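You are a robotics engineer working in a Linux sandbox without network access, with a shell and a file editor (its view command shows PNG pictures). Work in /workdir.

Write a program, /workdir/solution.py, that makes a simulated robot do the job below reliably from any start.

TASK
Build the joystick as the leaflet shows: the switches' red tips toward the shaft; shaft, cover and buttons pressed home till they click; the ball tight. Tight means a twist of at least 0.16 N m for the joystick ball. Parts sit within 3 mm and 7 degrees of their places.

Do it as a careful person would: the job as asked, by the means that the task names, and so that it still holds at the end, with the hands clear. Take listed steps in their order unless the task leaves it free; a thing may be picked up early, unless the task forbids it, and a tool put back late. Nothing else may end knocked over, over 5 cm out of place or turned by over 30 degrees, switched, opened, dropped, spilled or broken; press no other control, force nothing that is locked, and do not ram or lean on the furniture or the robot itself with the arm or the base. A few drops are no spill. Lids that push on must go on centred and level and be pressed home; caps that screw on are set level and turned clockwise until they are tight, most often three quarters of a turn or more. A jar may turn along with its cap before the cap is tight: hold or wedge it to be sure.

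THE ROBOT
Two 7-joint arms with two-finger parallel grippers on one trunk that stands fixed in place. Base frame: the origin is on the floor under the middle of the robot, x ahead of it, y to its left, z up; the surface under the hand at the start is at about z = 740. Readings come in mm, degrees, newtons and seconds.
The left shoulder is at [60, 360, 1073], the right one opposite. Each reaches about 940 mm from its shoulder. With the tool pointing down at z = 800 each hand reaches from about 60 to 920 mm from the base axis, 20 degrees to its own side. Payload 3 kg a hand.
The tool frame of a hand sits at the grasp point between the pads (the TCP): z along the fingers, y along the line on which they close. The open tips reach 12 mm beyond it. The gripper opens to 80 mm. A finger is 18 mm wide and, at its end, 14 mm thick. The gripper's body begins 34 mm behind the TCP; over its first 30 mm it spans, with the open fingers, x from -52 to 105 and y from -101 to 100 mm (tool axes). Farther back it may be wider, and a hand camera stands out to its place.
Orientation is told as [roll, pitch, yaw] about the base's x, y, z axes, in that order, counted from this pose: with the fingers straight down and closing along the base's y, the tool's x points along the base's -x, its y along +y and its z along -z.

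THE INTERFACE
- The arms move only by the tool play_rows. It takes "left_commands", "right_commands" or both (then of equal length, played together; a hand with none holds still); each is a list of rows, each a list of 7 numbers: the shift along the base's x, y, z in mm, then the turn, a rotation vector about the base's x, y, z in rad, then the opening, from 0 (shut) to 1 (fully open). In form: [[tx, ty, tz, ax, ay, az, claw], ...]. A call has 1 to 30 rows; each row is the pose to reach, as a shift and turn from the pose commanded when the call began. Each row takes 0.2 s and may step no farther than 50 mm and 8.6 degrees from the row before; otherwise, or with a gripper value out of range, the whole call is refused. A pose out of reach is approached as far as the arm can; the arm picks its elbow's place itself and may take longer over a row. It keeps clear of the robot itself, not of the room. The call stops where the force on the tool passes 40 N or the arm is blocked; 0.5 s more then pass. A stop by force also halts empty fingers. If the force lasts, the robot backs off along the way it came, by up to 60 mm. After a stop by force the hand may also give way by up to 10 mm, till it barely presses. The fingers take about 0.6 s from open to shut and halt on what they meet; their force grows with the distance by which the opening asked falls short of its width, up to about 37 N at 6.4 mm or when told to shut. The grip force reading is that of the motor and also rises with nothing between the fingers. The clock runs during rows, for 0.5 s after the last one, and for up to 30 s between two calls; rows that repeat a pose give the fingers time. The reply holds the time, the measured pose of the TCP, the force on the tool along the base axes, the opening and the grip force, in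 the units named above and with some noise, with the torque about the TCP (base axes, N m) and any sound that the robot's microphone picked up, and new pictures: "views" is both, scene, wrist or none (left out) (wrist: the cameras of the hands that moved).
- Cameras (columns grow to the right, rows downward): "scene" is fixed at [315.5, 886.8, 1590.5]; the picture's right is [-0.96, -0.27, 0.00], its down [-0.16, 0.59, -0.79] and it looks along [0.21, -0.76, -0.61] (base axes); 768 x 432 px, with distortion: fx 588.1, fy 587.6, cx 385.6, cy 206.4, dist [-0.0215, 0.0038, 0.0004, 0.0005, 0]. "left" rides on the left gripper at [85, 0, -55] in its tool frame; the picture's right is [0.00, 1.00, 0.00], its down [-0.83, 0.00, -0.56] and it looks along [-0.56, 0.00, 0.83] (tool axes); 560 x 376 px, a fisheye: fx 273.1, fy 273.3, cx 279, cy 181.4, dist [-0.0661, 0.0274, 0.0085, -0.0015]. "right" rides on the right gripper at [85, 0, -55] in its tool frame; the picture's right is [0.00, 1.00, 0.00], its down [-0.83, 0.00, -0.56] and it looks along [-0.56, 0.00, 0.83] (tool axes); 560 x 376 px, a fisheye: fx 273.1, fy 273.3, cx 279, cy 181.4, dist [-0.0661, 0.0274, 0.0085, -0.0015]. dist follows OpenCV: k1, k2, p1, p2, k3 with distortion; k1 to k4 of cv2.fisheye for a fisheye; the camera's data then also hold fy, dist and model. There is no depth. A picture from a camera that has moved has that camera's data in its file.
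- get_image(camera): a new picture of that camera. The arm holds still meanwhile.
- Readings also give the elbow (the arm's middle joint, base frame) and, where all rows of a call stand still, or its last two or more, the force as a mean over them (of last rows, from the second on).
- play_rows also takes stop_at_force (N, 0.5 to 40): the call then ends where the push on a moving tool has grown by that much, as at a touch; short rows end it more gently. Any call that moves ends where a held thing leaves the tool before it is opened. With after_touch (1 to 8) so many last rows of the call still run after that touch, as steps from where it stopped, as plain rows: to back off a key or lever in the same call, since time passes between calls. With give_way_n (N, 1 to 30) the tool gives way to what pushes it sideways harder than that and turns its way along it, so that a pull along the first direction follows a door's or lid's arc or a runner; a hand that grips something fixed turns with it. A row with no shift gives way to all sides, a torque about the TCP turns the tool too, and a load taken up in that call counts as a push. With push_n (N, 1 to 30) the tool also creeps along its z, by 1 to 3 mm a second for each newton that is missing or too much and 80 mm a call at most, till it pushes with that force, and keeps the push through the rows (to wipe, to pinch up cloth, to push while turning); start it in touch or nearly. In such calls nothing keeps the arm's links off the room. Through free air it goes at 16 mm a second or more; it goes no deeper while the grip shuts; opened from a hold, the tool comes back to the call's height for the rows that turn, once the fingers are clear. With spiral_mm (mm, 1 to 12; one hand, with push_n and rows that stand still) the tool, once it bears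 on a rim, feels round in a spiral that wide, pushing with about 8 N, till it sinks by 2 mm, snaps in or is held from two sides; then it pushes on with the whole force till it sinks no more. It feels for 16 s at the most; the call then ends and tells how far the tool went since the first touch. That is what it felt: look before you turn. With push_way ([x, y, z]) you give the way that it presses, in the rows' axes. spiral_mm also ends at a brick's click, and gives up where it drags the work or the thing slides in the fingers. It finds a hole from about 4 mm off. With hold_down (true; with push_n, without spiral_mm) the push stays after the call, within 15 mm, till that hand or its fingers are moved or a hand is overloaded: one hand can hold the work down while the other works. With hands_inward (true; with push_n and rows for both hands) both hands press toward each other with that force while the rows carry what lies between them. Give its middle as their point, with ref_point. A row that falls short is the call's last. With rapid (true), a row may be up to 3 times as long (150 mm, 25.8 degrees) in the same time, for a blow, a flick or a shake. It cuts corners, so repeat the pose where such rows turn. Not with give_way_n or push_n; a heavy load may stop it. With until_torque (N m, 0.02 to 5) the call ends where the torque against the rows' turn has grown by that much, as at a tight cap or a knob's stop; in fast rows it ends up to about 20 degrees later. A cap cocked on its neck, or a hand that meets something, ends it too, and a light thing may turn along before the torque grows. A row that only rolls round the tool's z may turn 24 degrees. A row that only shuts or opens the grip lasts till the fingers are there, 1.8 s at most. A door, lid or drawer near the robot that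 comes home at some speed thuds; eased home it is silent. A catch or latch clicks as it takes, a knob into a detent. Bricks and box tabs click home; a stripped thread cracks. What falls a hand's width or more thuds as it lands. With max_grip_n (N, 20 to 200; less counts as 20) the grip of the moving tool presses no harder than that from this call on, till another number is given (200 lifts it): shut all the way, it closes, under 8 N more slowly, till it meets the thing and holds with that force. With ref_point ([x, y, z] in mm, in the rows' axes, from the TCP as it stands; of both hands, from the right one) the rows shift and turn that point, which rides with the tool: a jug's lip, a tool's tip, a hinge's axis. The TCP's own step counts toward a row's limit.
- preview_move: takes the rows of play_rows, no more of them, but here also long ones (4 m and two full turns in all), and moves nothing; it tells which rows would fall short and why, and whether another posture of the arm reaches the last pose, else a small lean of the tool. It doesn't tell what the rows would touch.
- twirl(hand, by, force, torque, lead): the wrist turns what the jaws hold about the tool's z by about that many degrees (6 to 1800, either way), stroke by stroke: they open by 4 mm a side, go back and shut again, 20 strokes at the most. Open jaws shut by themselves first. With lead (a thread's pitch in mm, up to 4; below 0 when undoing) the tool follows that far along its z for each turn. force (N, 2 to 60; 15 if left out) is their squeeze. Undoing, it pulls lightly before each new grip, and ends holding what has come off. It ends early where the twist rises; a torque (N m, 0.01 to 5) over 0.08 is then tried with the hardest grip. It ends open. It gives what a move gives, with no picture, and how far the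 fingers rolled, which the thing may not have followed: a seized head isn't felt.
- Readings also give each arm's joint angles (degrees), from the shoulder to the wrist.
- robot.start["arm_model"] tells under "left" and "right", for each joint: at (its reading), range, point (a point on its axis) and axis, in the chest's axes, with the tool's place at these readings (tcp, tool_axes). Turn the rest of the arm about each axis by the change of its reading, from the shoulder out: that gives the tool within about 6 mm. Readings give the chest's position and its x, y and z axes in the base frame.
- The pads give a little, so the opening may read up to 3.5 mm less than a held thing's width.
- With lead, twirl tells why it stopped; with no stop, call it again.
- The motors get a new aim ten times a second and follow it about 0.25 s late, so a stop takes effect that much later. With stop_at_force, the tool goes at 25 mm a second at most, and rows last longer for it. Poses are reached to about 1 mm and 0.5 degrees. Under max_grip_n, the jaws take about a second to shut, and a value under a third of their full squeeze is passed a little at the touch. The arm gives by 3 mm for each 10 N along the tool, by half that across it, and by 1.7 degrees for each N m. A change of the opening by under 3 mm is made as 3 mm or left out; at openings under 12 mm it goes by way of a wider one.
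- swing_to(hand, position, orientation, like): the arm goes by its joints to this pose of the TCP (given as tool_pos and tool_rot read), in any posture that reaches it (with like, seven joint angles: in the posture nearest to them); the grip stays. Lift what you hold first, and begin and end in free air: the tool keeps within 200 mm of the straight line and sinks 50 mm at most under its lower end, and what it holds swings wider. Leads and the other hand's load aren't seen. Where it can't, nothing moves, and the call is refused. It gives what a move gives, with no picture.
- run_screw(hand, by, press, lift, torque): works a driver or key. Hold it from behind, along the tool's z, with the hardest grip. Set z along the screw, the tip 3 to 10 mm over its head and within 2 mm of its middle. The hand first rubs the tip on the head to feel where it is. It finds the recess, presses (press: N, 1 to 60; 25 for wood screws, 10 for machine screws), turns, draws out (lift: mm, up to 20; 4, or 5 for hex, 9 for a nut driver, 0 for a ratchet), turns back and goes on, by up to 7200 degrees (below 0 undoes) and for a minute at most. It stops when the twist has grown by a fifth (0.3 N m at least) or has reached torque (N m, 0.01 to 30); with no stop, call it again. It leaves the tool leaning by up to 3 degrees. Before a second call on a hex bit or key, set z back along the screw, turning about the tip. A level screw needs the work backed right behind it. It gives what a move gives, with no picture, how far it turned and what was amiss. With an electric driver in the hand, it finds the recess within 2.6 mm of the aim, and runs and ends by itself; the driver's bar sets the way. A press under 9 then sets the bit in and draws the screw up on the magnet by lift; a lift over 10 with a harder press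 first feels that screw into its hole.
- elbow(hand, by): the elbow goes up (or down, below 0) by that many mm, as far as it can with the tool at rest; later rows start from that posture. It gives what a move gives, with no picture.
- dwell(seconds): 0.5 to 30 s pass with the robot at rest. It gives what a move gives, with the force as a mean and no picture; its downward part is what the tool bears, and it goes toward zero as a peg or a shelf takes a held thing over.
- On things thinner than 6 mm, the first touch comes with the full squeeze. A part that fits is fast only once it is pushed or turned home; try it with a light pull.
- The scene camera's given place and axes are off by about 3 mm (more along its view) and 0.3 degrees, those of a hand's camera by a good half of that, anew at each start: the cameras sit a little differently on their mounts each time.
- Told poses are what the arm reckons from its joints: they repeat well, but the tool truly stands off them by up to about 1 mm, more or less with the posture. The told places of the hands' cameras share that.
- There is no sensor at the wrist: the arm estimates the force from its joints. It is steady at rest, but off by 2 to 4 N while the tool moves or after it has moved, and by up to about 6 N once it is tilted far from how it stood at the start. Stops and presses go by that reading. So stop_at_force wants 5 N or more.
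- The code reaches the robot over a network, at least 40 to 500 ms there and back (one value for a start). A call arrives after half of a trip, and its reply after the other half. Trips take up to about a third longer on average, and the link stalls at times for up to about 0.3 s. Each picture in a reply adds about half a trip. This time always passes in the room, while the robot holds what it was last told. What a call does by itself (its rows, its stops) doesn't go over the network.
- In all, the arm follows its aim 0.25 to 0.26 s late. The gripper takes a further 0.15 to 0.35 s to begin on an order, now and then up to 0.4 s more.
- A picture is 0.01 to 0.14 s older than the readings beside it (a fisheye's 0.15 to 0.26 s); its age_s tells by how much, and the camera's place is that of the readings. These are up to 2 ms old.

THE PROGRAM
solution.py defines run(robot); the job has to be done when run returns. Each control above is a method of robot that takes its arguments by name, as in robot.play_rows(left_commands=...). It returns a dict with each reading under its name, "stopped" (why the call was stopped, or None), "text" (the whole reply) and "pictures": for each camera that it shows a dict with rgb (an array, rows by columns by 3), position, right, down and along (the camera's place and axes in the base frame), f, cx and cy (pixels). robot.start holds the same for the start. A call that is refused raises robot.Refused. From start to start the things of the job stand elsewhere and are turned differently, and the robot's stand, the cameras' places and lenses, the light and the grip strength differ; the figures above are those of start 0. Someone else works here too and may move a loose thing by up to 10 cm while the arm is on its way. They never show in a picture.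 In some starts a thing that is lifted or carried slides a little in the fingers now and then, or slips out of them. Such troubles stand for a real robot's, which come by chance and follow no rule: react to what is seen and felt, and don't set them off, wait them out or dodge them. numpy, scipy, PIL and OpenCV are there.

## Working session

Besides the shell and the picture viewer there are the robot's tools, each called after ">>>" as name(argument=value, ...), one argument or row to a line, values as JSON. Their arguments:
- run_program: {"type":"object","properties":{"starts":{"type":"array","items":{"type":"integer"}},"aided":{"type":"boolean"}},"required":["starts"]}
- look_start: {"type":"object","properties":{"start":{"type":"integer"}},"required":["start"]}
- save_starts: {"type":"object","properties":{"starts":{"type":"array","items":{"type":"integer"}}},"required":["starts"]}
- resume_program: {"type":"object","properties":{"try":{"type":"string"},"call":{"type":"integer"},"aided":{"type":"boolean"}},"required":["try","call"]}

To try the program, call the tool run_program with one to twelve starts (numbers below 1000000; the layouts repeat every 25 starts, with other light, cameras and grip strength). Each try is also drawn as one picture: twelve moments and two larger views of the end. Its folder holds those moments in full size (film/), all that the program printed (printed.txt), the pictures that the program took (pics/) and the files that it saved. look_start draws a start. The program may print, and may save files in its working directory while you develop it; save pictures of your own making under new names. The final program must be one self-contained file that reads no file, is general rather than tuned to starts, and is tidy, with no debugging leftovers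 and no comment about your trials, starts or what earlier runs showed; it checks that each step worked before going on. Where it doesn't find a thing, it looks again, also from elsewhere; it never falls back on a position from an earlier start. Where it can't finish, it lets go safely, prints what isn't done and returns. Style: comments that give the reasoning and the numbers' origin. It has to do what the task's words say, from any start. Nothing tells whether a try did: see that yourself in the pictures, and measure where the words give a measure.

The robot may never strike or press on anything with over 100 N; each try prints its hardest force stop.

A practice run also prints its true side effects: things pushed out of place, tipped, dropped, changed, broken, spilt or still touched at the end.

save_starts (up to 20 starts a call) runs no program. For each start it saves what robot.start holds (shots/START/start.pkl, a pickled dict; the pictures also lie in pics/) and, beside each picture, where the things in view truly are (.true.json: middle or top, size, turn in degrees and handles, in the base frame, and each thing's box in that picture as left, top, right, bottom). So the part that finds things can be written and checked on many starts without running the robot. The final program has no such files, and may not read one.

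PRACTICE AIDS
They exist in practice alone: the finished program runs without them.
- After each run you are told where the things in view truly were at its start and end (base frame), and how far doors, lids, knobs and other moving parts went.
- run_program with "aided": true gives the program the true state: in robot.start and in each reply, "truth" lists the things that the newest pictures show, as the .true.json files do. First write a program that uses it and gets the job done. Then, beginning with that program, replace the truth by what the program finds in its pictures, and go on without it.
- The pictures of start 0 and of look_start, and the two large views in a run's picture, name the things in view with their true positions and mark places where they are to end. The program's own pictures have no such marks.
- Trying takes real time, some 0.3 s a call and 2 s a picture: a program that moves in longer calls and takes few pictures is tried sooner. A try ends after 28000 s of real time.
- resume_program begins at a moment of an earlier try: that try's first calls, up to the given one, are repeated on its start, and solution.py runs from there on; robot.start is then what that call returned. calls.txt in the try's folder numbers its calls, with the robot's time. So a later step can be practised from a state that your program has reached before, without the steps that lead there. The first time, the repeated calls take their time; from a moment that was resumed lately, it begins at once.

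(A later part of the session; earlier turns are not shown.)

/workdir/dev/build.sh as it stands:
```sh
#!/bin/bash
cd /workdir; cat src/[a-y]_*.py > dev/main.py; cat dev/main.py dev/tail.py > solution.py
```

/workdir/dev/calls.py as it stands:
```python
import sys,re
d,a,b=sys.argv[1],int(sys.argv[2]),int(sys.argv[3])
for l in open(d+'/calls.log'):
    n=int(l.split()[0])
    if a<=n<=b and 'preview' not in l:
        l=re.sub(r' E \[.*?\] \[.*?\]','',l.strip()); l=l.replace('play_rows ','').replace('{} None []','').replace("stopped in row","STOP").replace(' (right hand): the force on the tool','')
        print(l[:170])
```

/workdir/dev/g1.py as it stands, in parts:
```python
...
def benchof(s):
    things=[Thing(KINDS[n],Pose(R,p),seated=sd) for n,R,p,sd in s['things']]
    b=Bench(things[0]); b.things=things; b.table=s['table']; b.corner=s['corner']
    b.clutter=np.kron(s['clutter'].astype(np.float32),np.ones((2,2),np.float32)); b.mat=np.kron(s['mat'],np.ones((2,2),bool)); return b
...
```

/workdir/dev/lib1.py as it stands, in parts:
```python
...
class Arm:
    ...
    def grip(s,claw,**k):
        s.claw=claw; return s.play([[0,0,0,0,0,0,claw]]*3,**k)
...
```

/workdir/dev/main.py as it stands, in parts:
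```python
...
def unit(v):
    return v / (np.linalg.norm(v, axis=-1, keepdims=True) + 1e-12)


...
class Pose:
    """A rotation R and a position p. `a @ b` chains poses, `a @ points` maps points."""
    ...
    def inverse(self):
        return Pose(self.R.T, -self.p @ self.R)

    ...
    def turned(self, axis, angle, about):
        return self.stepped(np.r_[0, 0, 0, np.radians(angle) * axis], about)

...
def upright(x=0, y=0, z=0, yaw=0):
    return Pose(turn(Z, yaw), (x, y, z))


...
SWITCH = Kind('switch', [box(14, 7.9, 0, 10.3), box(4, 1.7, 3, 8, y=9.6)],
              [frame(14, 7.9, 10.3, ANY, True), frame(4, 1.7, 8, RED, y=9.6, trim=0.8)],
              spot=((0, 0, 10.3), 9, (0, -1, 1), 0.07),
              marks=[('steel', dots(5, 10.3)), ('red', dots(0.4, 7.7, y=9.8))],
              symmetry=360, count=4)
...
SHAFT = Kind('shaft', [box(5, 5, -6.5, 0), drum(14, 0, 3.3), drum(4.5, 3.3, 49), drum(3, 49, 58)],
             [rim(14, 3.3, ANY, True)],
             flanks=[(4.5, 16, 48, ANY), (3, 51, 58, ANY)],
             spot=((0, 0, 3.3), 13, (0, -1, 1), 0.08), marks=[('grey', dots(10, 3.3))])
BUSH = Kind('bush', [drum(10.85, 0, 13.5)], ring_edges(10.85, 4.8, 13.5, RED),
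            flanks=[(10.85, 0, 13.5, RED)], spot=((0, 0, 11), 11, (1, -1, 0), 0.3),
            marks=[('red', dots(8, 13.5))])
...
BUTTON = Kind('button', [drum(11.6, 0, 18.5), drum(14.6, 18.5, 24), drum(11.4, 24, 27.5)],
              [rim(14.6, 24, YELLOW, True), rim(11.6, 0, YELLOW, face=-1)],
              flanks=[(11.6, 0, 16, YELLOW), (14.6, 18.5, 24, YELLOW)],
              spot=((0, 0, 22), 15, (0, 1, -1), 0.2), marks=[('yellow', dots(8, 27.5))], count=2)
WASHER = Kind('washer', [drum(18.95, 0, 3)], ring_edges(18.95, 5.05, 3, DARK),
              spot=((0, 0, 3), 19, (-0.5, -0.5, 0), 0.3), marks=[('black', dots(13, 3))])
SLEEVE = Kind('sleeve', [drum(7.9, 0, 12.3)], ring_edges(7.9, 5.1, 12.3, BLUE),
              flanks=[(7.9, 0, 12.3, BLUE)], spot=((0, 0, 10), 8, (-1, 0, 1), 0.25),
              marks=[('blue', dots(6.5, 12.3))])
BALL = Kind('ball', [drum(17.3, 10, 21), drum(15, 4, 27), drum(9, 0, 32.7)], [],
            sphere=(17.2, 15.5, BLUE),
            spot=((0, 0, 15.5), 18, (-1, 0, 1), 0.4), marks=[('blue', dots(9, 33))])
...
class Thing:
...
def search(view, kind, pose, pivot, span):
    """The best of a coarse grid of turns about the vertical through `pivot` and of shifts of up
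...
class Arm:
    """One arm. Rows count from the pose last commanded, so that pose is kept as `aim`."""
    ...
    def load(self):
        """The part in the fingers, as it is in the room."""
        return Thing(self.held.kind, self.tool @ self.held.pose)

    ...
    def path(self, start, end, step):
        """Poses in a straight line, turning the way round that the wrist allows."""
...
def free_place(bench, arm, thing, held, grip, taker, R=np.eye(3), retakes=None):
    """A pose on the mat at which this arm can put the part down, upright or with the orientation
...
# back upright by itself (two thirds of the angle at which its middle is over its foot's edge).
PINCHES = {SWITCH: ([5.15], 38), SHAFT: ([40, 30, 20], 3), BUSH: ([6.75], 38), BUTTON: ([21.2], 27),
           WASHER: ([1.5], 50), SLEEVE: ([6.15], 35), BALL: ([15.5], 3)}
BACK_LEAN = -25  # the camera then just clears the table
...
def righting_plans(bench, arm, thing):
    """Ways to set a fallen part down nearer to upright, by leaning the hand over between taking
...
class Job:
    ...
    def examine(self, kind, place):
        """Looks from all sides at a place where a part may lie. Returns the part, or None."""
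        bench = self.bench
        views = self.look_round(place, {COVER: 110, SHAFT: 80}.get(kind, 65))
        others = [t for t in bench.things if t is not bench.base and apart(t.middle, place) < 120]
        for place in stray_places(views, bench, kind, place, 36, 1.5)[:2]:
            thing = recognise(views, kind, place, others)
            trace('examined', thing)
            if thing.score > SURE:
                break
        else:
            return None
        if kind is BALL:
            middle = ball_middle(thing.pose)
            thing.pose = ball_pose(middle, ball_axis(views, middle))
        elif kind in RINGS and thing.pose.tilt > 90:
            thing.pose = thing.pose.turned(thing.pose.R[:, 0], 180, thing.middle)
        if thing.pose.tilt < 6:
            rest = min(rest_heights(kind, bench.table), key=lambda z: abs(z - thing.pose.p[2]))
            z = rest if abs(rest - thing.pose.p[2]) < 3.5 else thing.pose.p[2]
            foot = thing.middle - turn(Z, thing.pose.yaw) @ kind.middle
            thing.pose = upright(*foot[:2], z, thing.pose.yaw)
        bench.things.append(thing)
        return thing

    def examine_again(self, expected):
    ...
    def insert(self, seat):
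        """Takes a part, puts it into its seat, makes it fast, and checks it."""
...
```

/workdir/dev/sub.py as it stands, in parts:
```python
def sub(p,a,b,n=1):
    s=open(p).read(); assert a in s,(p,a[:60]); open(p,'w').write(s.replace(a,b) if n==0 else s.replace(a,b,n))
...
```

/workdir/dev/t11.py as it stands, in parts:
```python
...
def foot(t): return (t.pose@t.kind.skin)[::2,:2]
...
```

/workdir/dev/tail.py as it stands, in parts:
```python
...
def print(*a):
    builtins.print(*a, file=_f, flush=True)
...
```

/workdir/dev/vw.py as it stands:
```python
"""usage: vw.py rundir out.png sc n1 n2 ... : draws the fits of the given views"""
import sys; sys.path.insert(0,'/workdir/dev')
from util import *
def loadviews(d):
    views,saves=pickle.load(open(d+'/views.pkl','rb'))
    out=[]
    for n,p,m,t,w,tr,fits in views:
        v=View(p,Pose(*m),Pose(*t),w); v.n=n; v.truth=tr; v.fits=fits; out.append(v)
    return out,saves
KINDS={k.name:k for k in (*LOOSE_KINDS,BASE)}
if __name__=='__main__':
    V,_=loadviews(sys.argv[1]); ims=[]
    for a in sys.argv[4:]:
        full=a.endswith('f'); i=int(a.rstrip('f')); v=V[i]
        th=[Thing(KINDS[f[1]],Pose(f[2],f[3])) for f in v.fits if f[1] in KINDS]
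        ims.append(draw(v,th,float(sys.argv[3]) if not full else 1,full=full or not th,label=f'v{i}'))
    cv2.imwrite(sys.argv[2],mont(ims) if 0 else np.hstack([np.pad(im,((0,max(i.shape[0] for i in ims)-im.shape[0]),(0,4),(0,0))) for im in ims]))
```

```bash
cd /workdir; cat dev/g1.py; bash dev/build.sh; time python3 dev/t57.py; grep -n "" runs/033_start57/log.txt | sed -n '25,75p' | cut -c1-220
```

```text
import sys; sys.path.insert(0,'/workdir/dev')
from vw import *
import glob,os
def mk(raw):
    n,p,m,t,w,tr,fits=raw
    v=View(p,Pose(*m),Pose(*t),w); v.truth=tr; return v
def extract():
    os.makedirs('gal',exist_ok=True); i=0
    for d in sorted(glob.glob('runs/027_*')):
        try: V,S=pickle.load(open(d+'/views.pkl','rb'))
        except Exception as e: continue
        for k,s in (S or {}).items():
            if isinstance(k,tuple):
                a,b,c=s['i']; s['survey']=V[a:b]; s['close']=V[b:c]; s['dir']=d
                pickle.dump(s,open(f'gal/{i:02d}.pkl','wb')); i+=1
def case(i): return pickle.load(open(f'gal/{i:02d}.pkl','rb'))
def benchof(s):
    things=[Thing(KINDS[n],Pose(R,p),seated=sd) for n,R,p,sd in s['things']]
    b=Bench(things[0]); b.things=things; b.table=s['table']; b.corner=s['corner']
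    b.clutter=np.kron(s['clutter'].astype(np.float32),np.ones((2,2),np.float32)); b.mat=np.kron(s['mat'],np.ones((2,2),bool)); return b
NG=len(glob.glob('gal/*.pkl'))
if __name__=='__main__':
    extract(); ims=[]
    for i in range(len(glob.glob('gal/*.pkl'))):
        s=case(i); c=np.array(s['truth'][0]); 
        print(i,s['dir'][-2:],s['kind'],s['truth'],len(s['close']))
        if s['truth'][1]==0: continue
        row=[]
        for v in map(mk,s['close'][:4:2]):
            u=v.pixels(c).astype(int); R=60
            im=np.pad(v.rgb,((R,R),(R,R),(0,0)))[max(u[1],0):max(u[1],0)+2*R,max(u[0],0):max(u[0],0)+2*R,::-1].astype(np.uint8)
            im=cv2.resize(im,(180,180),interpolation=cv2.INTER_CUBIC); row.append(im)
        if len(row)<2: continue
        im=np.hstack(row); cv2.putText(im,f"{i} {s['kind']} t{s['truth'][1]} z{c[2]:.0f}",(2,12),0,0.45,(255,255,255)); ims.append(im)
    while len(ims)%4: ims.append(ims[0]*0)
    cv2.imwrite('/tmp/g1.png',np.vstack([np.hstack(ims[i:i+4]) for i in range(0,len(ims),4)]))
wall -538.7509597781853 280332 290244 222456 222456
shaft (656.01,-203.91,754.79) yaw -101.4 tilt 102.3 s=1.00 [ 0.08  0.97 -0.21] 77
   0 20 1.40 tilt 102 hand tilt 180 False [ 661. -211.  755.]
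   0 20 1.40 tilt 102 hand tilt 180 False [ 661. -211.  755.]
   10 20 1.13 tilt 102 hand tilt 170 False [ 661. -211.  755.]
shaft (631.34,-225.02,753.66) yaw 145.9 tilt 102.8 s=1.00 [ 0.85 -0.48 -0.22] 75
   25 40 -0.89 tilt 2 hand tilt 104 True [ 646. -226.  747.]
   0 20 1.16 tilt 103 hand tilt 180 False [ 631. -226.  756.]
   0 20 1.16 tilt 103 hand tilt 180 False [ 631. -226.  756.]
shaft (631.17,-225.29,753.54) yaw 129.0 tilt 103.3 s=1.00 [ 0.85 -0.48 -0.23] 67
   0 20 1.11 tilt 103 hand tilt 180 False [ 631. -226.  756.]
   0 20 1.11 tilt 103 hand tilt 180 False [ 631. -226.  756.]
   10 20 0.81 tilt 103 hand tilt 170 False [ 631. -226.  756.]
25: 289 v26 seated switch(807.4,-105.8,755.1 y89.9 t0.0 s0.58) d [-0.29, 0.3, 0.0] [0.0, 0.0, -0.4]
26:== switch 3 #159 t=289
27: 301 v27 base base(780.5,-107.0,740.1 y-90.0 t0.0 s0.86) d [-0.14, -0.84, 0.0] [0.0, 0.0, -0.3]
28: 309 v28 again switch(661.2,-210.0,740.1 y91.9 t0.0 s0.96) d [0.49, 0.62, 0.0] [0.0, 0.0, 1.9]
29: 312 v29 again switch(661.1,-210.1,740.1 y91.6 t0.0 s0.83) d [-0.13, -0.11, 0.0] [0.0, 0.0, -0.3]
30: 327 v30 base base(780.4,-106.8,740.1 y-90.1 t0.0 s0.74) d [-0.18, 0.25, 0.0] [0.0, 0.0, -0.1]
31: 331 v30 gap [-0.08, 0.08, 0.2]
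32: 338 v31 base base(780.7,-106.7,740.1 y-90.1 t0.0 s0.94) d [0.33, 0.07, 0.0] [0.0, 0.0, 0.1]
33: 338 v31 seated switch(781.0,-79.3,755.1 y179.4 t0.0 s0.87) d [0.23, 0.3, 0.0] [0.0, 0.0, -0.5]
34:== switch 4 #189 t=338
35: 347 v32 base base(780.5,-106.6,740.1 y-90.1 t0.0 s0.68) d [-0.2, 0.15, 0.0] [0.0, 0.0, -0.0]
36: 353 v33 again switch(687.5,-309.1,740.1 y-54.4 t0.0 s0.81) d [-0.46, -0.27, 0.0] [0.0, 0.0, 0.5]
37: 356 v34 again switch(687.5,-309.1,740.1 y-53.9 t0.0 s0.63) d [0.01, -0.01, 0.0] [0.0, 0.0, 0.5]
38: 370 v35 base base(781.0,-106.6,740.1 y-90.1 t0.0 s0.59) d [0.52, 0.0, 0.0] [0.0, 0.0, 0.0]
39: 374 v35 gap [-0.04, 0.02, 2.1]
40: 378 v35 gap [-0.14, 3.22, 6.2]
41: 382 v35 gap [0.86, 0.62, 5.3]
42: 387 v35 gap [-0.04, -0.08, 2.2]
43: 393 v36 base base(780.6,-106.5,740.1 y-90.1 t0.0 s0.71) d [-0.4, 0.05, 0.0] [0.0, 0.0, -0.0]
44: 393 v36 seated switch(753.8,-106.2,755.1 y-89.7 t0.0 s0.67) d [0.33, 0.3, 0.0] [0.0, 0.0, 0.4]
45:== shaft #226 t=393
46: 402 v37 base base(780.8,-106.5,740.1 y-90.1 t0.0 s0.74) d [0.14, 0.03, 0.0] [0.0, 0.0, -0.0]
47: 408 v38 again shaft(797.9,-248.2,751.1 y0.0 t0.0 s0.84) d [-0.08, -0.67, 0.0] [0.0, 0.0, 0.0]
48: 412 v39 again shaft(797.9,-248.3,751.1 y0.0 t0.0 s0.84) d [-0.04, -0.04, 0.0] [0.0, 0.0, 0.0]
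49: 412 v39 again block(797.4,-248.2,740.1 y-85.9 t0.0 s0.83) d [-0.64, -0.69, 0.0] [0.0, 0.0, -0.8]
50: 426 v40 base base(780.4,-106.4,740.1 y-90.0 t0.0 s0.67) d [-0.34, 0.11, 0.0] [0.0, 0.0, 0.1]
51: 431 v40 gap [0.43, 0.15, -2.2]
52:   #256 play_rows stopped in row 19 (right hand): the force on the tool passed its limit at 40 N (the readings are from after the stop); the commanded pose is now the m
53:shaft: the shaft does not click
54: 559 v51 examined shaft(656.0,-203.4,754.8 y-102.5 t102.3 s0.56)
55: 559 v51 fetch right shaft(656.0,-203.4,754.8 y-102.5 t102.3 s0.56) 0 8.40 [630.66, -225.75, 755.39] 102.30
56: 576 v52 again shaft(656.0,-203.9,754.8 y-101.4 t102.3 s0.54) d [-0.43, -0.46, 0.0] [-0.0, -0.0, 1.1]
57: 579 v53 again shaft(656.1,-203.9,754.8 y-102.5 t102.3 s0.69) d [0.55, -0.03, 0.0] [-0.0, 0.0, -1.1]
58: 628 v57 examined shaft(631.7,-225.6,753.7 y145.0 t102.8 s0.60)
59: 628 v57 fetch right shaft(631.7,-225.6,753.7 y145.0 t102.8 s0.60) 0 8.40 [630.66, -225.75, 755.89] 102.82
60: 641 v58 again shaft(631.3,-225.0,753.7 y145.9 t102.8 s0.69) d [-0.15, 0.91, 0.0] [0.0, -0.0, 0.9]
61: 644 v59 again shaft(631.2,-225.1,753.7 y146.1 t102.8 s0.61) d [-0.13, -0.02, 0.0] [-0.0, 0.0, 0.2]
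62: 690 v63 examined shaft(631.7,-225.7,753.5 y129.0 t103.3 s0.55)
63: 690 v63 fetch right shaft(631.7,-225.7,753.5 y129.0 t103.3 s0.55) 0 8.40 [630.66, -225.75, 756.35] 103.30
64: 702 v64 again shaft(631.2,-225.3,753.5 y129.0 t103.3 s0.54) d [-0.57, 0.39, 0.0] [0.0, -0.0, -0.0]
65: 706 v65 again shaft(631.2,-225.2,753.5 y130.2 t103.3 s0.58) d [0.26, 0.51, 0.0] [0.0, 0.0, 1.2]
66: 752 v69 examined shaft(631.5,-226.1,753.8 y145.8 t103.0 s0.55)
67: 752 v69 fetch right shaft(631.5,-226.1,753.8 y145.8 t103.0 s0.55) 0 8.40 [630.66, -225.75, 756.09] 103.02
68: 764 v70 again shaft(631.0,-226.1,753.8 y145.8 t103.0 s0.62) d [-0.51, -0.02, 0.0] [-0.0, 0.0, -0.0]
69: 768 v71 again shaft(631.1,-225.9,753.8 y145.7 t103.0 s0.54) d [0.03, 0.11, 0.0] [0.0, 0.0, -0.1]
70: 813 v75 examined shaft(631.4,-225.4,754.8 y140.9 t102.4 s0.56)
71: 813 v75 fetch right shaft(631.4,-225.4,754.8 y140.9 t102.4 s0.56) 0 8.40 [630.66, -225.75, 755.44] 102.35
72: 826 v76 again shaft(631.2,-225.5,754.8 y141.3 t102.4 s0.75) d [-0.16, 0.13, 0.0] [-0.0, -0.0, 0.4]
73: 829 v77 again shaft(631.2,-225.4,754.8 y141.6 t102.4 s0.67) d [0.12, 0.18, 0.0] [-0.0, -0.0, 0.3]
74: 875 v81 examined shaft(631.5,-225.6,753.8 y136.7 t103.5 s0.54)
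75: 875 v81 fetch right shaft(631.5,-225.6,753.8 y136.7 t103.5 s0.54) 0 8.40 [630.66, -225.75, 756.55] 103.49
real	0m7.953s
user	0m7.734s
sys	0m0.326s
```

```bash
cd /workdir; cat src/d_finding.py src/d_strays.py; cat dev/sub.py
```

```text
# ------------------------------------------------------------------------------- finding

LOOSE_KINDS = (COVER, BLOCK, SHAFT, WASHER, BALL, BUTTON, BUSH, SLEEVE, SWITCH)
SURE = 0.45  # the score from which a part counts as found
LIKELY = 0.7 * SURE  # enough where the part is expected, but partly hidden or in shade


def best_first(things):
    return sorted(things, key=lambda thing: -thing.score)


def top_view(view, z):
    """A level plane as far as the camera looks down on it at more than about 35 degrees."""
    size = 1.3 * (view.pose.p[2] - z)
    middle = view.pose.p + 0.3 * size * view.pose.R[:, 2]
    return TopView(view, z, *(c + np.arange(-size, size, TopView.CELL) for c in middle[:2]))


def rest_heights(kind, table):
    """A part stands on the table. The shaft and the washer come on the block, though."""
    return [table - kind.skin[:, 2].min()] + [table + BLOCK_Z] * (kind in (SHAFT, WASHER))


def refit(views, thing, lift=0.0, reaches=(4, 3, 2, 1.5), others=()):
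    """Fits a part that rests where it is: it may have shifted and turned. Rounded edges seem
    up to `lift` off their height; the fit allows for that, but the part keeps its height."""
    fallen = thing.fallen and thing.kind is not BALL
    seen = fit(views, STRAYS[thing.kind].model if fallen else thing.kind, thing.pose, (8, 8, lift),
               (0, 0, 10 * bool(thing.kind.symmetry or fallen)), reaches, others)
    R = Rotation.from_matrix(seen.pose.R).as_matrix()
    return Thing(thing.kind, Pose(R, (*seen.pose.p[:2], thing.pose.p[2])), seen.score)


def vouch(views, guess, reaches):
    """Fits a guess, and scores it by its colours as well as by its edges."""
    thing = refit(views, guess, reaches=reaches)
    thing.score *= colour_match(views, thing)
    return thing


def could_be(view, guess, pivot):
    """A quick test that spares the search: each of the part's colours shows near `pivot`."""
    for name, points in guess.kind.marks:
        size = np.linalg.norm(guess.pose @ points - pivot, axis=1).max() + 4
        x, y = np.meshgrid(*[np.linspace(-size, size, 25)] * 2)
        near = view.colours(pivot + np.stack([x, y, 0 * x], -1))
        if view.has_colour(near, name).sum() < 3:
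            return False
    return True


def notice(view, kinds, table):
    """Everything in one view that looks like a part of these kinds."""
    top, found = top_view(view, table + 12), []
    for kind in kinds:
        spot, radius, mix, least = kind.spot
        for place in top.spots(radius, mix, least):
            for z in rest_heights(kind, table):
                ray = place - view.pose.p
                pivot = view.pose.p + ray * (z + spot[2] - view.pose.p[2]) / ray[2]
                guess = Thing(kind, Pose(p=pivot - spot))
                if not could_be(view, guess, pivot):
                    continue
                start = search(view, kind, guess.pose, pivot, 3 + radius / 4)
                # A switch's outline is nearly the same both ways round; its tip's colour decides.
                for angle in (0, 180) if kind is SWITCH else (0,):
                    guess.pose = start.turned(Z, angle, pivot)
                    found.append(vouch([view], guess, (3, 2, 1.5)))
    return [thing for thing in found if thing.score > SURE]


def identify(views, kinds, table):
    """The parts that hold up in all the views, the likeliest first. Printed pictures of parts,
    as on the leaflet, don't: they are not at the height of the table, so they seem to wander."""
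    things = []
    for guess in best_first(thing for view in views for thing in notice(view, kinds, table)):
        if not any(t.kind is guess.kind and np.linalg.norm(t.middle - guess.middle) < 4
                   and abs(wrap(t.pose.yaw - guess.pose.yaw)) < 20 for t in things):
            things.append(vouch(views, guess, (3, 2, 2)))
    return best_first(thing for thing in things if thing.score > LIKELY)


def choose(candidates, present):
    """The likeliest of the candidates: as many of each kind as the kit has, and none where
    something else is. The shaft and the washer stand on the block, so they may overlap it."""
    chosen = list(present)
    for thing in candidates:
        rivals = [other for other in chosen
                  if {thing.kind, other.kind} not in ({BLOCK, SHAFT}, {BLOCK, WASHER})]
        if (thing.score > SURE and sum(t.kind is thing.kind for t in chosen) < thing.kind.count
                and not any(overlap(thing, other) for other in rivals)):
            chosen.append(thing)
    return chosen


def overlap(a, b):
    """Whether the middle of one part lies over or under the other."""
    return any(solid.hides(two.pose.inverse @ (one.middle - 200 * Z)[None],
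                           two.pose.inverse @ (one.middle + 200 * Z), 2)[0]
               for one, two in ((a, b), (b, a)) for solid in two.kind.solids)


# -------------------------------------------------------------------- finding a dropped part

def corners(half_x, half_y, z0, z1):
    """The four upright edges of a box."""
    return np.vstack([line((s * half_x, t * half_y, z0), (s * half_x, t * half_y, z1),
                           s * X, t * Y, ANY, True, 0.8) for s in (-1, 1) for t in (-1, 1)])


def all_round(kind, edges=(), flanks=(), marks=()):
    """A part's model with more edges, flanks and marks."""
    return replace(kind, edges=[kind.edges, *edges], flanks=[*kind.flanks, *flanks],
                   marks=[*kind.marks, *marks])


# How a kind of part is found after a fall: its colours, its model with the edges that don't show
# while it stands, and the turns about its x and y with which it comes to rest on a level face.
Stray = namedtuple('Stray', 'colours model rests')
STRAYS = {
    SWITCH: Stray(('grey', 'black', 'red'),
                  all_round(SWITCH,
                            [frame(14, 7.9, 0, ANY, True, face=-1), corners(14, 7.9, 0, 10.3),
                             frame(4, 1.7, 3, RED, y=9.6, face=-1, trim=0.8)],
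                            marks=[('sooty', dots(5, -1)), ('red', dots(0.4, 2.3, y=9.8))]),
                  ((0, 0), (180, 0), (90, 0), (-90, 0), (0, 90), (0, -90))),
    SHAFT: Stray(('grey', 'cream'),
                 all_round(SHAFT, [rim(14, 0, ANY, True, face=-1), rim(3, 58)],
                           flanks=[(4.5, 5, 17, ANY)]),
                 ((0, 0), (0, 90), (0, 102), (0, 110), (0, 118))),
    BUSH: Stray(('red',), BUSH, ((0, 0), (0, 90))),
    # The cover is too wide to fall over, but it may lie with one side on something.
    COVER: Stray(('brown',), COVER, tuple(product((0, -18, 18), repeat=2))),
    BUTTON: Stray(('yellow',),
                  all_round(BUTTON, [rim(14.6, 18.5, YELLOW, True, face=-1),
                                     rim(11.4, 27, YELLOW)]),
                  ((0, 0), (0, 81), (0, 180))),
    WASHER: Stray(('black',), WASHER, ((0, 0),)),
    SLEEVE: Stray(('blue',), SLEEVE, ((0, 0), (0, 90))),
    BALL: Stray(('blue',), BALL, ((0, 0),)),
}
RINGS = (BUSH, WASHER, SLEEVE)  # the same either way up
# The black rim of the base.
BASE_RIM = [solid for s in (-1, 1) for solid in (box(76, 4, 0, 16, SOCKET_OFFSET, s * 49.5),
                                                 box(4, 53, 0, 16, SOCKET_OFFSET + s * 72.5))]


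def stray_places(views, bench, kind, middle, span, cell):
    """Places in space at which the views agree on a patch of the part's colours that no known
    thing accounts for. The clearest and nearest to `middle` come first."""
    radius = kind.spot[1]
    grid = np.stack(np.meshgrid(*[np.arange(c - span, c + span, cell) for c in middle[:2]],
                                bench.table + np.arange(2, 90, cell), indexing='ij'), -1)
    # The part may lie on the base or on the fitted cover, so their flat tops are not blanked.
    known = [thing.pose @ solid.skin(8) for thing in bench.things
             for solid in thing.kind.solids[thing.seated and thing.kind in (BASE, COVER):]]
    if bench.anchor is bench.base:
        known += [bench.base.pose @ solid.skin(8) for solid in BASE_RIM]
    votes = voters = 0
    for view in views:
        mask = np.uint8(view.has_colour(view.rgb, *STRAYS[kind].colours))
        for points in known + [view.tool @ solid.skin(8) for solid in view.hand[:6]]:
            hull = cv2.convexHull(np.int32(view.pixels(points).round()))
            cv2.polylines(cv2.fillConvexPoly(mask, hull, 0), [hull], True, 0, 3)
        px_per_mm = view.focal[0] / np.linalg.norm(view.pose.p - (*middle[:2], bench.table))
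        rows, columns = np.indices(mask.shape)
        lens = np.float32(np.hypot(columns - view.centre[0], rows - view.centre[1]) < LENS_CIRCLE)
        # What is thinner than 4 mm is print, or a line on the mat.
        mask = cv2.morphologyEx(mask, cv2.MORPH_OPEN, disc(round(2 * px_per_mm)))
        share = cv2.GaussianBlur(mask * lens, (0, 0), 0.7 * radius * px_per_mm)
        uv = np.float32(view.pixels(grid).reshape(len(grid), -1, 2))
        votes = votes + cv2.remap(share, uv, None, cv2.INTER_LINEAR)
        voters = voters + cv2.remap(lens, uv, None, cv2.INTER_LINEAR)
    merit = (votes / (voters + 0.5)).reshape(grid.shape[:3])
    size = int(2 * radius / cell) | 1
    peaks = merit == ndimage.maximum_filter(merit, (size, size, 2 * grid.shape[2]))
    # The pictures on the leaflet, the one tall piece of clutter, have the parts' colours too.
    peaks &= (merit > 0.1) & (bench.clutter[bench.cells(grid)] < 40) & (grid[..., 1] > bench.wall)
    distance = np.linalg.norm(grid[peaks][:, :2] - middle[:2], axis=1)
    return grid[peaks][np.argsort(distance / 200 - merit[peaks])]


def best_shift(views, kind, pose, shifts):
    """How well the part's edges show at the best of these shifts, and that pose."""
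    merit, pivot = 0, pose @ kind.spot[0]
    for view in views:
        _, uv, normal, tones = view.outline(kind, pose)
        uv = uv + (view.pixels(pivot + shifts) - view.pixels(pivot))[:, None]
        inside, outside = (sample(view.rgb, uv + side * 3 * normal) for side in (-1, 1))
        contrast = edge_strength(inside - outside, tones) / (inside[..., 1] + outside[..., 1] + 60)
        merit = merit + np.clip(contrast * 8, -0.5, 1).mean(1)
    return merit.max(), pose + shifts[merit.argmax()]


def best_lean(views, model, merit, pose, spot, sizes):
    """A fallen part may lean on something. A climb over small turns and shifts finds out."""
    shifts = 1.5 * lattice(*[(-1, 0, 1)] * 3)
    for size in sizes:
        options = [best_shift(views, model, pose.turned(axis, size, pose @ spot), shifts)
                   for axis in (X, Y, Z, -X, -Y, -Z)]
        merit, pose = max([(merit, pose), *options], key=lambda option: option[0])
    return pose


def ways_round(views, switch, others):
    """A switch's outline is nearly the same whichever way round it is; its colours decide."""
    pose = switch.pose
    for seen in [switch] + [fit(views, switch.kind, pose.turned(axis, 180, pose @ (0, 0, 5.15)),
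                                (2, 2, 2), (5, 5, 5), (2, 1.5), others) for axis in pose.R.T]:
        yield Thing(seen.kind, seen.pose, seen.score * colour_match(views, seen, others))


def recognise(views, kind, place, others):
    """The part as it lies about this place, whichever way up, from close views."""
    _, model, rests = STRAYS[kind]
    spot = np.array(kind.spot[0]) if kind in (SHAFT, COVER) else kind.middle
    # The cover's shaded sides have nearly the colour of its collar, so its place is rougher.
    shifts = (lattice(range(-12, 13, 3), range(-12, 13, 3), range(-6, 7, 3)) if kind is COVER
              else lattice(range(-6, 7, 2), range(-6, 7, 2), range(-9, 4, 3)))
    step = {SHAFT: 4, COVER: 8}.get(kind, 15)  # a turn that moves the part's far end by some 3 mm
    turns = [turn(Z, yaw) @ turn(X, x) @ turn(Y, y) for x, y in rests
             for yaw in np.arange(0, 360 if kind.symmetry or y % 180 else 1, step)]
    tried = sorted((best_shift(views, model, Pose(R, place - R @ spot), shifts) for R in turns),
                   key=lambda option: -option[0])
    twist, found = (0, 0, 0) if kind is BALL else (15, 15, 15 * bool(kind.symmetry)), []
    for merit, pose in tried[:12]:
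        if kind is not BALL:
            pose = best_lean(views, model, merit, pose, spot, (0.8 * step, 0.8 * step, 0.4 * step))
        thing = fit(views, model, pose, (6, 6, 6), twist, (6, 4, 3, 2, 1.5), others, pose.R)
        found += ways_round(views, thing, others) if kind is SWITCH else [thing]
    return replace(best_first(found)[0], kind=kind)


def ball_axis(views, middle, otherwise=Z):
    """The ball's axis, from its dark hole toward its middle, if the hole shows."""
    n = np.arange(4000)  # directions 3 degrees apart, on a golden spiral
    z, a = 1 - (2 * n + 1) / len(n), n * np.pi * (3 - np.sqrt(5))
    out = np.c_[np.sqrt(1 - z ** 2) * np.cos(a), np.sqrt(1 - z ** 2) * np.sin(a), z]
    u = unit(np.cross(out, (0.6, 0.8, 0.01)))
    a = np.radians(np.arange(0, 360, 30))[:, None]
    circle = u[:, None] * np.cos(a) + np.cross(out, u)[:, None] * np.sin(a)
    mouth = middle + BALL.sphere[1] * out
    darkness = np.zeros(len(n))  # of the middle of each place, against a ring round it
    for view in views:
        inner, outer = (view.colours(mouth[:, None] + r * circle) for r in (2, 5.5))
        contrast = (np.percentile(np.log(outer[..., 2] + 8), 25, axis=1)
                    - np.log(inner[..., 2] + 8).mean(1))
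        seen = ((np.sum(out * unit(view.pose.p - mouth), 1) > 0.3) & view.shows(mouth)
                & (view.has_colour(outer, 'blue').mean(1) > 0.7))
        darkness = np.maximum(darkness, contrast * seen)
    trace('note', 'hole %.2f' % darkness.max())
    if darkness.max() < 0.3:
        return otherwise
    near = (out @ out[darkness.argmax()] > 0.95) & (darkness > 0.5 * darkness.max())
    return -unit(darkness[near] @ out[near])


def ball_middle(pose):
    return pose @ (Z * BALL.sphere[1])


def ball_pose(middle, axis):
    R = turn(unit(np.cross(Z, axis) + 1e-9), np.degrees(np.arccos(axis[2])))
    return Pose(R, middle - axis * BALL.sphere[1])
def sub(p,a,b,n=1):
    s=open(p).read(); assert a in s,(p,a[:60]); open(p,'w').write(s.replace(a,b) if n==0 else s.replace(a,b,n))
def between(p,a,b,new):
    s=open(p).read(); i=s.index(a); j=s.index(b,i) if b else len(s); open(p,'w').write(s[:i]+new+s[j:])
A,B,C,D,E,F,G,H=['/workdir/src/'+n+'.py' for n in ('a_geometry','b_parts','c_vision','d_finding','e_arm','f_bench','g_planning','h_job')]
T='/workdir/dev/tail.py'
```

```bash
cd /workdir; cat > /tmp/e1.py <<'EOF'
import sys; sys.path.insert(0,'/workdir/dev')
from sub import *
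sub(G,"PINCHES = {SWITCH: ([5.15], 38), SHAFT: ([40, 30, 20], 3), BUSH: ([6.75], 38), BUTTON: ([21.2], 27),\n           WASHER: ([1.5], 50), SLEEVE: ([6.15], 35), BALL: ([15.5], 3)}",
"PINCHES = {SWITCH: ([5.15], 38), SHAFT: ([42, 44, 40, 38, 30, 20], 4), BUSH: ([6.75], 38),\n           BUTTON: ([21.2], 27), WASHER: ([1.5], 50), SLEEVE: ([6.15], 35), BALL: ([15.5], 3)}")
sub(H,"""            thing.pose = upright(*foot[:2], z, thing.pose.yaw)
""","""            thing.pose = upright(*foot[:2], z, thing.pose.yaw)
        elif kind is not BALL:  # heights are the least sure, but nothing sinks into the table
            thing.pose += Z * max(0, bench.table - (thing.pose @ kind.skin)[:, 2].min())
""")
EOF
python3 /tmp/e1.py; bash dev/build.sh
cat > dev/t60.py <<'EOF'
import sys; sys.path.insert(0,'dev')
from g1 import *
V,S=pickle.load(open('runs/033_start57/views.pkl','rb'))
sv=[s for k,s in S.items() if s['seat']=='shaft'][0]
b=benchof(sv); b.wall=sv['wall']; b.things=[t for t in b.things if t.kind is not SHAFT]
class R:
    start={s+k:v for s in ('left','right') for k,v in (('_tool_rot',[0,0,0]),('_tool_pos',[600,-250,950]),('_width',80))}; start['text']=''
    def preview_move(s,**k): return {'text':''}
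arm=Arm(R(),'right')
rng=np.random.default_rng(0)
for i in (52,58,64,70,76):
  f=V[i][-1][0]
  for k in range(4):
    t=Thing(SHAFT,Pose(f[2],f[3]))
    if k: t.pose=t.pose.turned(unit(np.cross(Z,t.pose.R[:,2])),rng.uniform(-2,2),t.middle)+Z*rng.uniform(-1,2)
    low=(t.pose@SHAFT.skin)[:,2].min()-b.table
    t.pose+=Z*max(0,-low)
    b.things.append(t)
    plans=righting_plans(b,arm,t); print(ps(t),'low %.1f'%low,len(plans),sum(p[2] is None for p in plans))
    for g,Rr,ret in plans[:2]:
        pl=free_place(b,arm,t,g.hand.inverse,g.grip,arm,Rr,ret)
        print('  ',g.lean,g.grip.height,'%.2f'%g.merit,'tilt %.1f'%Pose(Rr).tilt,'hand tilt %.0f'%(Pose(Rr)@g.hand).tilt,g.hand.p.round(1),(g.hand.inverse@(0,0,g.grip.height)).round(1),ret is None,None if pl is None else pl.p.round())
    b.things.remove(t)
EOF
time python3 dev/t60.py
```

```text
shaft (656.01,-203.91,755.39) yaw -101.4 tilt 102.3 s=1.00 low -0.6 151 0
   0 20 1.40 tilt 102.3 hand tilt 180 [-2.9  0.1 19.4] [-0. -0.  3.] False [ 661. -211.  755.]
   0 20 1.40 tilt 102.3 hand tilt 180 [-2.9  0.1 19.4] [0. 0. 3.] False [ 661. -211.  755.]
shaft (656.02,-203.86,755.93) yaw -101.1 tilt 102.9 s=1.00 low -1.1 156 0
   0 20 1.40 tilt 102.9 hand tilt 180 [-2.9  0.1 19.3] [ 0. -0.  3.] False [ 661. -211.  756.]
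   0 20 1.40 tilt 102.9 hand tilt 180 [-2.9  0.1 19.3] [0. 0. 3.] False [ 661. -211.  756.]
shaft (656.00,-204.07,754.46) yaw -102.5 tilt 100.5 s=1.00 low -1.4 158 0
   0 20 1.40 tilt 100.5 hand tilt 180 [-2.9  0.1 19.5] [0. 0. 3.] False [ 661. -211.  754.]
   0 20 1.40 tilt 100.5 hand tilt 180 [-2.9  0.1 19.5] [-0. -0.  3.] False [ 661. -211.  754.]
shaft (656.02,-203.79,757.08) yaw -100.8 tilt 103.6 s=1.00 low 0.5 165 0
   10 20 1.40 tilt 105.6 hand tilt 168 [-2.9  0.1 19.3] [0.5 0.  3. ] False [ 661. -211.  759.]
   10 20 1.40 tilt 105.6 hand tilt 172 [-2.9  0.1 19.3] [ 0.5 -0.   3. ] False [ 661. -211.  759.]
shaft (631.34,-225.02,755.89) yaw 145.9 tilt 102.8 s=1.00 low -2.2 183 9
   20 44 -0.23 tilt 2.8 hand tilt 100 [-9.5  0.2 41.8] [ 3.3 -0.   9.2] True [ 646. -226.  747.]
   20 38 -0.23 tilt 2.8 hand tilt 100 [-9.4  0.2 41. ] [-1.8 -0.   9.7] True [ 646. -226.  747.]
shaft (631.38,-225.04,756.31) yaw 146.0 tilt 103.2 s=1.00 low -1.3 185 9
   25 42 -0.51 tilt 0.2 hand tilt 102 [-9.3  0.2 39.8] [ 4.1 -0.   8.7] True [ 646. -226.  747.]
   20 44 -0.21 tilt 3.2 hand tilt 100 [-9.4  0.2 41.8] [ 3.3 -0.   9.1] True [ 646. -226.  747.]
shaft (631.35,-225.03,756.06) yaw 146.0 tilt 103.0 s=1.00 low -0.5 185 10
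   20 44 -0.22 tilt 3.0 hand tilt 100 [-9.5  0.2 41.8] [3.3 0.  9.2] True [ 646. -226.  747.]
   25 42 -0.52 tilt 0.0 hand tilt 102 [-9.4  0.2 39.8] [4.1 0.  8.8] True [ 646. -226.  747.]
shaft (631.45,-225.09,757.12) yaw 146.3 tilt 104.1 s=1.00 low -3.9 191 5
   25 42 -0.46 tilt 1.1 hand tilt 102 [-9.1  0.2 39.7] [ 4.  -0.   8.5] True [ 646. -226.  747.]
   25 40 -0.37 tilt 3.1 hand tilt 104 [-8.6  0.2 37.8] [ 3.8 -0.   8.1] True [ 646. -226.  747.]
shaft (631.17,-225.29,756.35) yaw 129.0 tilt 103.3 s=1.00 low -2.8 185 8
   25 42 -0.51 tilt 0.3 hand tilt 102 [-9.3  0.8 39.8] [ 4.1 -0.   8.7] True [ 646. -226.  747.]
   20 44 -0.21 tilt 3.3 hand tilt 100 [-9.4  0.8 41.8] [ 3.3 -0.   9.1] True [ 646. -226.  747.]
shaft (631.30,-225.37,757.73) yaw 130.9 tilt 104.7 s=1.00 low -4.5 191 5
   25 42 -0.43 tilt 1.7 hand tilt 102 [-8.9  0.8 39.7] [ 3.9 -0.   8.4] True [ 646. -226.  747.]
   25 38 -0.51 tilt 1.7 hand tilt 102 [-9.2  0.8 40.7] [-1.1 -0.   9.6] True [ 646. -226.  747.]
shaft (631.25,-225.34,757.24) yaw 130.3 tilt 104.2 s=1.00 low -3.8 191 5
   25 42 -0.46 tilt 1.2 hand tilt 102 [-9.   0.8 39.7] [4.  0.  8.5] True [ 646. -226.  747.]
   25 38 -0.54 tilt 1.2 hand tilt 102 [-9.3  0.8 40.8] [-1.  -0.   9.7] True [ 646. -226.  747.]
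shaft (631.30,-225.37,757.76) yaw 130.9 tilt 104.8 s=1.00 low -3.0 191 5
   25 42 -0.43 tilt 1.8 hand tilt 102 [-8.9  0.8 39.7] [ 3.9 -0.   8.4] True [ 646. -226.  747.]
   25 38 -0.51 tilt 1.8 hand tilt 102 [-9.2  0.8 40.7] [-1.1  0.   9.6] True [ 646. -226.  747.]
shaft (631.01,-226.09,756.09) yaw 145.8 tilt 103.0 s=1.00 low -2.3 185 9
   20 44 -0.22 tilt 3.0 hand tilt 100 [-9.5  0.2 41.8] [ 3.3 -0.   9.2] True [ 646. -226.  747.]
   25 42 -0.52 tilt 0.0 hand tilt 102 [-9.4  0.2 39.8] [ 4.1 -0.   8.8] True [ 646. -226.  747.]
shaft (630.94,-226.05,755.30) yaw 145.5 tilt 102.2 s=1.00 low -1.6 178 8
   20 44 -0.25 tilt 2.2 hand tilt 100 [-9.7  0.2 41.9] [ 3.4 -0.   9.3] True [ 646. -226.  747.]
   20 38 -0.27 tilt 2.2 hand tilt 100 [-9.5  0.2 41.1] [-1.7  0.   9.8] True [ 646. -226.  747.]
shaft (630.86,-226.00,754.47) yaw 145.1 tilt 101.1 s=1.00 low -2.1 176 9
   20 44 -0.26 tilt 1.1 hand tilt 100 [-9.8  0.2 42.1] [ 3.4 -0.   9.3] True [ 646. -226.  747.]
   20 38 -0.29 tilt 1.1 hand tilt 100 [-9.6  0.2 41.2] [-1.7 -0.  10. ] True [ 646. -226.  747.]
shaft (631.07,-226.12,756.75) yaw 146.0 tilt 103.7 s=1.00 low -1.7 189 9
   25 42 -0.48 tilt 0.7 hand tilt 102 [-9.2  0.2 39.8] [4.  0.  8.6] True [ 646. -226.  747.]
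   20 38 -0.18 tilt 3.7 hand tilt 100 [-9.1  0.2 40.9] [-1.9  0.   9.4] True [ 646. -226.  747.]
shaft (631.19,-225.46,755.44) yaw 141.3 tilt 102.4 s=1.00 low -0.7 180 8
   20 44 -0.25 tilt 2.4 hand tilt 100 [-9.7  0.3 41.9] [3.4 0.  9.3] True [ 646. -226.  747.]
   20 38 -0.26 tilt 2.4 hand tilt 100 [-9.5  0.3 41. ] [-1.8 -0.   9.8] True [ 646. -226.  747.]
shaft (631.23,-225.48,755.89) yaw 141.7 tilt 102.8 s=1.00 low -0.8 184 9
   20 44 -0.23 tilt 2.8 hand tilt 100 [-9.5  0.3 41.8] [ 3.4 -0.   9.2] True [ 646. -226.  747.]
   20 38 -0.23 tilt 2.8 hand tilt 100 [-9.4  0.3 41. ] [-1.8 -0.   9.7] True [ 646. -226.  747.]
shaft (631.37,-225.56,757.59) yaw 142.6 tilt 104.3 s=1.00 low 0.2 195 4
   25 42 -0.41 tilt 1.3 hand tilt 102 [-8.8  0.3 39.7] [ 3.8 -0.   8.2] True [ 646. -226.  747.]
   25 40 -0.31 tilt 3.3 hand tilt 104 [-8.3  0.3 37.9] [ 3.6 -0.   7.8] True [ 646. -226.  747.]
shaft (631.25,-225.49,756.16) yaw 141.8 tilt 103.1 s=1.00 low -0.1 185 8
   20 44 -0.21 tilt 3.1 hand tilt 100 [-9.5  0.3 41.8] [3.3 0.  9.1] True [ 646. -226.  747.]
   25 42 -0.51 tilt 0.1 hand tilt 102 [-9.4  0.3 39.8] [4.1 0.  8.7] True [ 646. -226.  747.]
real	0m41.054s
user	0m39.864s
sys	0m0.764s
```

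```bash
cd /workdir; python3 - <<'EOF'
import glob,re,collections
G=collections.defaultdict(list)
for d in sorted(glob.glob('runs/03[23]_*')+glob.glob('runs/02[3-9]_*')):
    try: L=open(d+'/log.txt').read().split('\n')
    except: continue
    seat=None; last=None
    for l in L:
        if l.startswith('== '): seat=l[3:].split(' #')[0].split()[0]
        m=re.search(r'gap \[(.*)\]',l)
        if m: last=float(m.group(1).split(',')[2])
        if 'pressed' in l: G[seat].append(last)
for k,v in G.items(): print(k,len(v),np.round(sorted(v),1) if 0 else sorted(v)[:6],sorted(v)[-4:])
EOF
cat dev/t59.py | head -30
```

```text
shaft 50 [2.2, 2.2, 2.2, 2.2, 2.2, 2.3] [2.7, 2.7, 2.8, 3.1]
cover 42 [-0.1, 0.4, 0.5, 0.5, 0.5, 0.5] [1.2, 1.2, 1.9, 4.4]
button 78 [0.5, 0.6, 0.6, 0.6, 0.6, 0.7] [2.3, 2.3, 8.0, 9.4]
None 1 [None] [None]
import sys,glob,time; sys.path.insert(0,'dev')
from g1 import *
def in_hand(view,pose):
    tool=view.tool; model=STRAYS[SHAFT].model
    shifts=lattice((-3,0,3),(0,),range(-3,28,3))@tool.R.T
    tried=sorted((best_shift([view],model,pose.turned(tool.R[:,1],a,tool.p),shifts) for a in range(-72,73,4)),key=lambda o:-o[0])
    return best_first(fit([view],model,p,(2,0.5,3),(0,3,0),(4,3,2,1.5),axes=tool.R) for _,p in tried[:3])[0]
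for d in sorted(glob.glob('runs/03[23]_*')):
    V,S=pickle.load(open(d+'/views.pkl','rb'))
    for i,r in enumerate(V):
        if 7<r[4]<9 and r[3][1][2]<830:
            v=mk(r); pose=Pose(turn(Z,0),v.tool.p-32*Z); t0=time.time()
            a=fit([v],SHAFT,pose,(2,0.5,4),(0,4,0),(6,4,3,2,1.5),axes=v.tool.R)
            b=in_hand(v,pose)
            print(d[5:],i,'w',r[4],'nom s%.2f'%a.score,((a.pose.p-pose.p)@v.tool.R).round(1),'t%.1f'%a.pose.tilt,'| search s%.2f'%b.score,((b.pose.p-pose.p)@v.tool.R).round(1),'t%.1f'%b.pose.tilt,'%.1fs'%(time.time()-t0)); break
```

```bash
cd /workdir; python3 dev/calls.py runs/033_start57 238 257 | cut -c1-200
```

```text
240 r 416.6 [798.5, -248.6, 782.9] [0.0, 0.0, -0.2] 25.9 [0.2, -2.0, 0.2] [0.51, 0.05, 0.02] {'stop_at_force': 8} None []
241 r 418.6 [798.5, -248.6, 783.1] [0.0, 0.0, -0.2] 8.3 [0.3, -2.0, 0.2] [0.51, 0.06, 0.02] 
242 r 420.3 [797.8, -248.6, 815.8] [0.0, 0.0, -0.2] 7.6 [-0.9, -2.2, -3.1] [0.45, -0.28, 0.01] 
243 r 423.7 [781.3, -105.8, 816.9] [0.0, 0.0, 85.4] 7.6 [-0.7, -4.6, -2.4] [0.66, -0.15, -0.18] 
244 r 424.8 [780.3, -105.9, 809.6] [0.0, 0.0, 85.3] 7.6 [-1.6, -3.2, -1.0] [0.4, -0.16, -0.18] 
247 r 427.7 [780.4, -105.8, 809.7] [0.0, 0.0, 85.8] 7.6 [-1.4, -2.3, -1.5] [0.41, -0.14, -0.19] 
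248 r 430.9 [780.9, -105.6, 790.7] [0.0, 0.1, 85.8] 7.6 [-0.5, -2.0, 0.1] [0.26, -0.05, -0.06] {'stop_at_force': 8} None []
249 r 436.5 [782.0, -104.0, 777.7] [-0.5, -0.1, 85.7] 7.6 [-5.1, -1.7, 15.6] [0.34, -0.16, -0.01] {'stop_at_force': 28} None []
250 r 437.5 [780.6, -106.0, 778.1] [0.1, 0.0, 85.7] 7.6 [1.0, -1.9, 0.9] [0.42, 0.18, 0.07] 
251 r 439.2 [780.5, -105.8, 778.0] [0.1, 0.1, 85.8] 17.6 [0.7, -2.7, -0.5] [0.43, 0.19, 0.06] 
252 r 441.1 [780.5, -105.8, 778.1] [0.1, 0.1, 85.8] 7.6 [0.7, -2.6, -0.3] [0.41, 0.18, 0.07] 
253 r 447.2 [786.3, -103.5, 777.4] [-1.5, -0.1, 85.6] 7.6 [-3.3, -4.1, 2.6] [0.59, -0.14, 0.02] {'stop_at_force': 37} STOP 26 changed by as much as was asked; the command
254 r 449.0 [787.3, -103.5, 777.6] [-1.6, -0.1, 85.7] 17.3 [-0.1, -3.0, 0.6] [0.48, -0.2, 0.01] 
255 r 450.8 [786.7, -103.5, 777.3] [-1.6, -0.1, 85.7] 7.6 [-0.8, -4.1, 1.4] [0.48, -0.1, -0.03] 
256 r 455.4 [789.3, -102.2, 777.3] [-2.7, -0.2, 85.7] 7.6 [-3.9, -3.2, 3.0] [0.41, -0.26, -0.05] {'stop_at_force': 37} STOP 19 passed its limit at 40 N (the readings are 
257 r 457.6 [789.3, -102.2, 777.4] [-2.6, -0.2, 85.6] 17.6 [-2.6, -2.7, -1.2] [0.42, -0.25, -0.02] 
```

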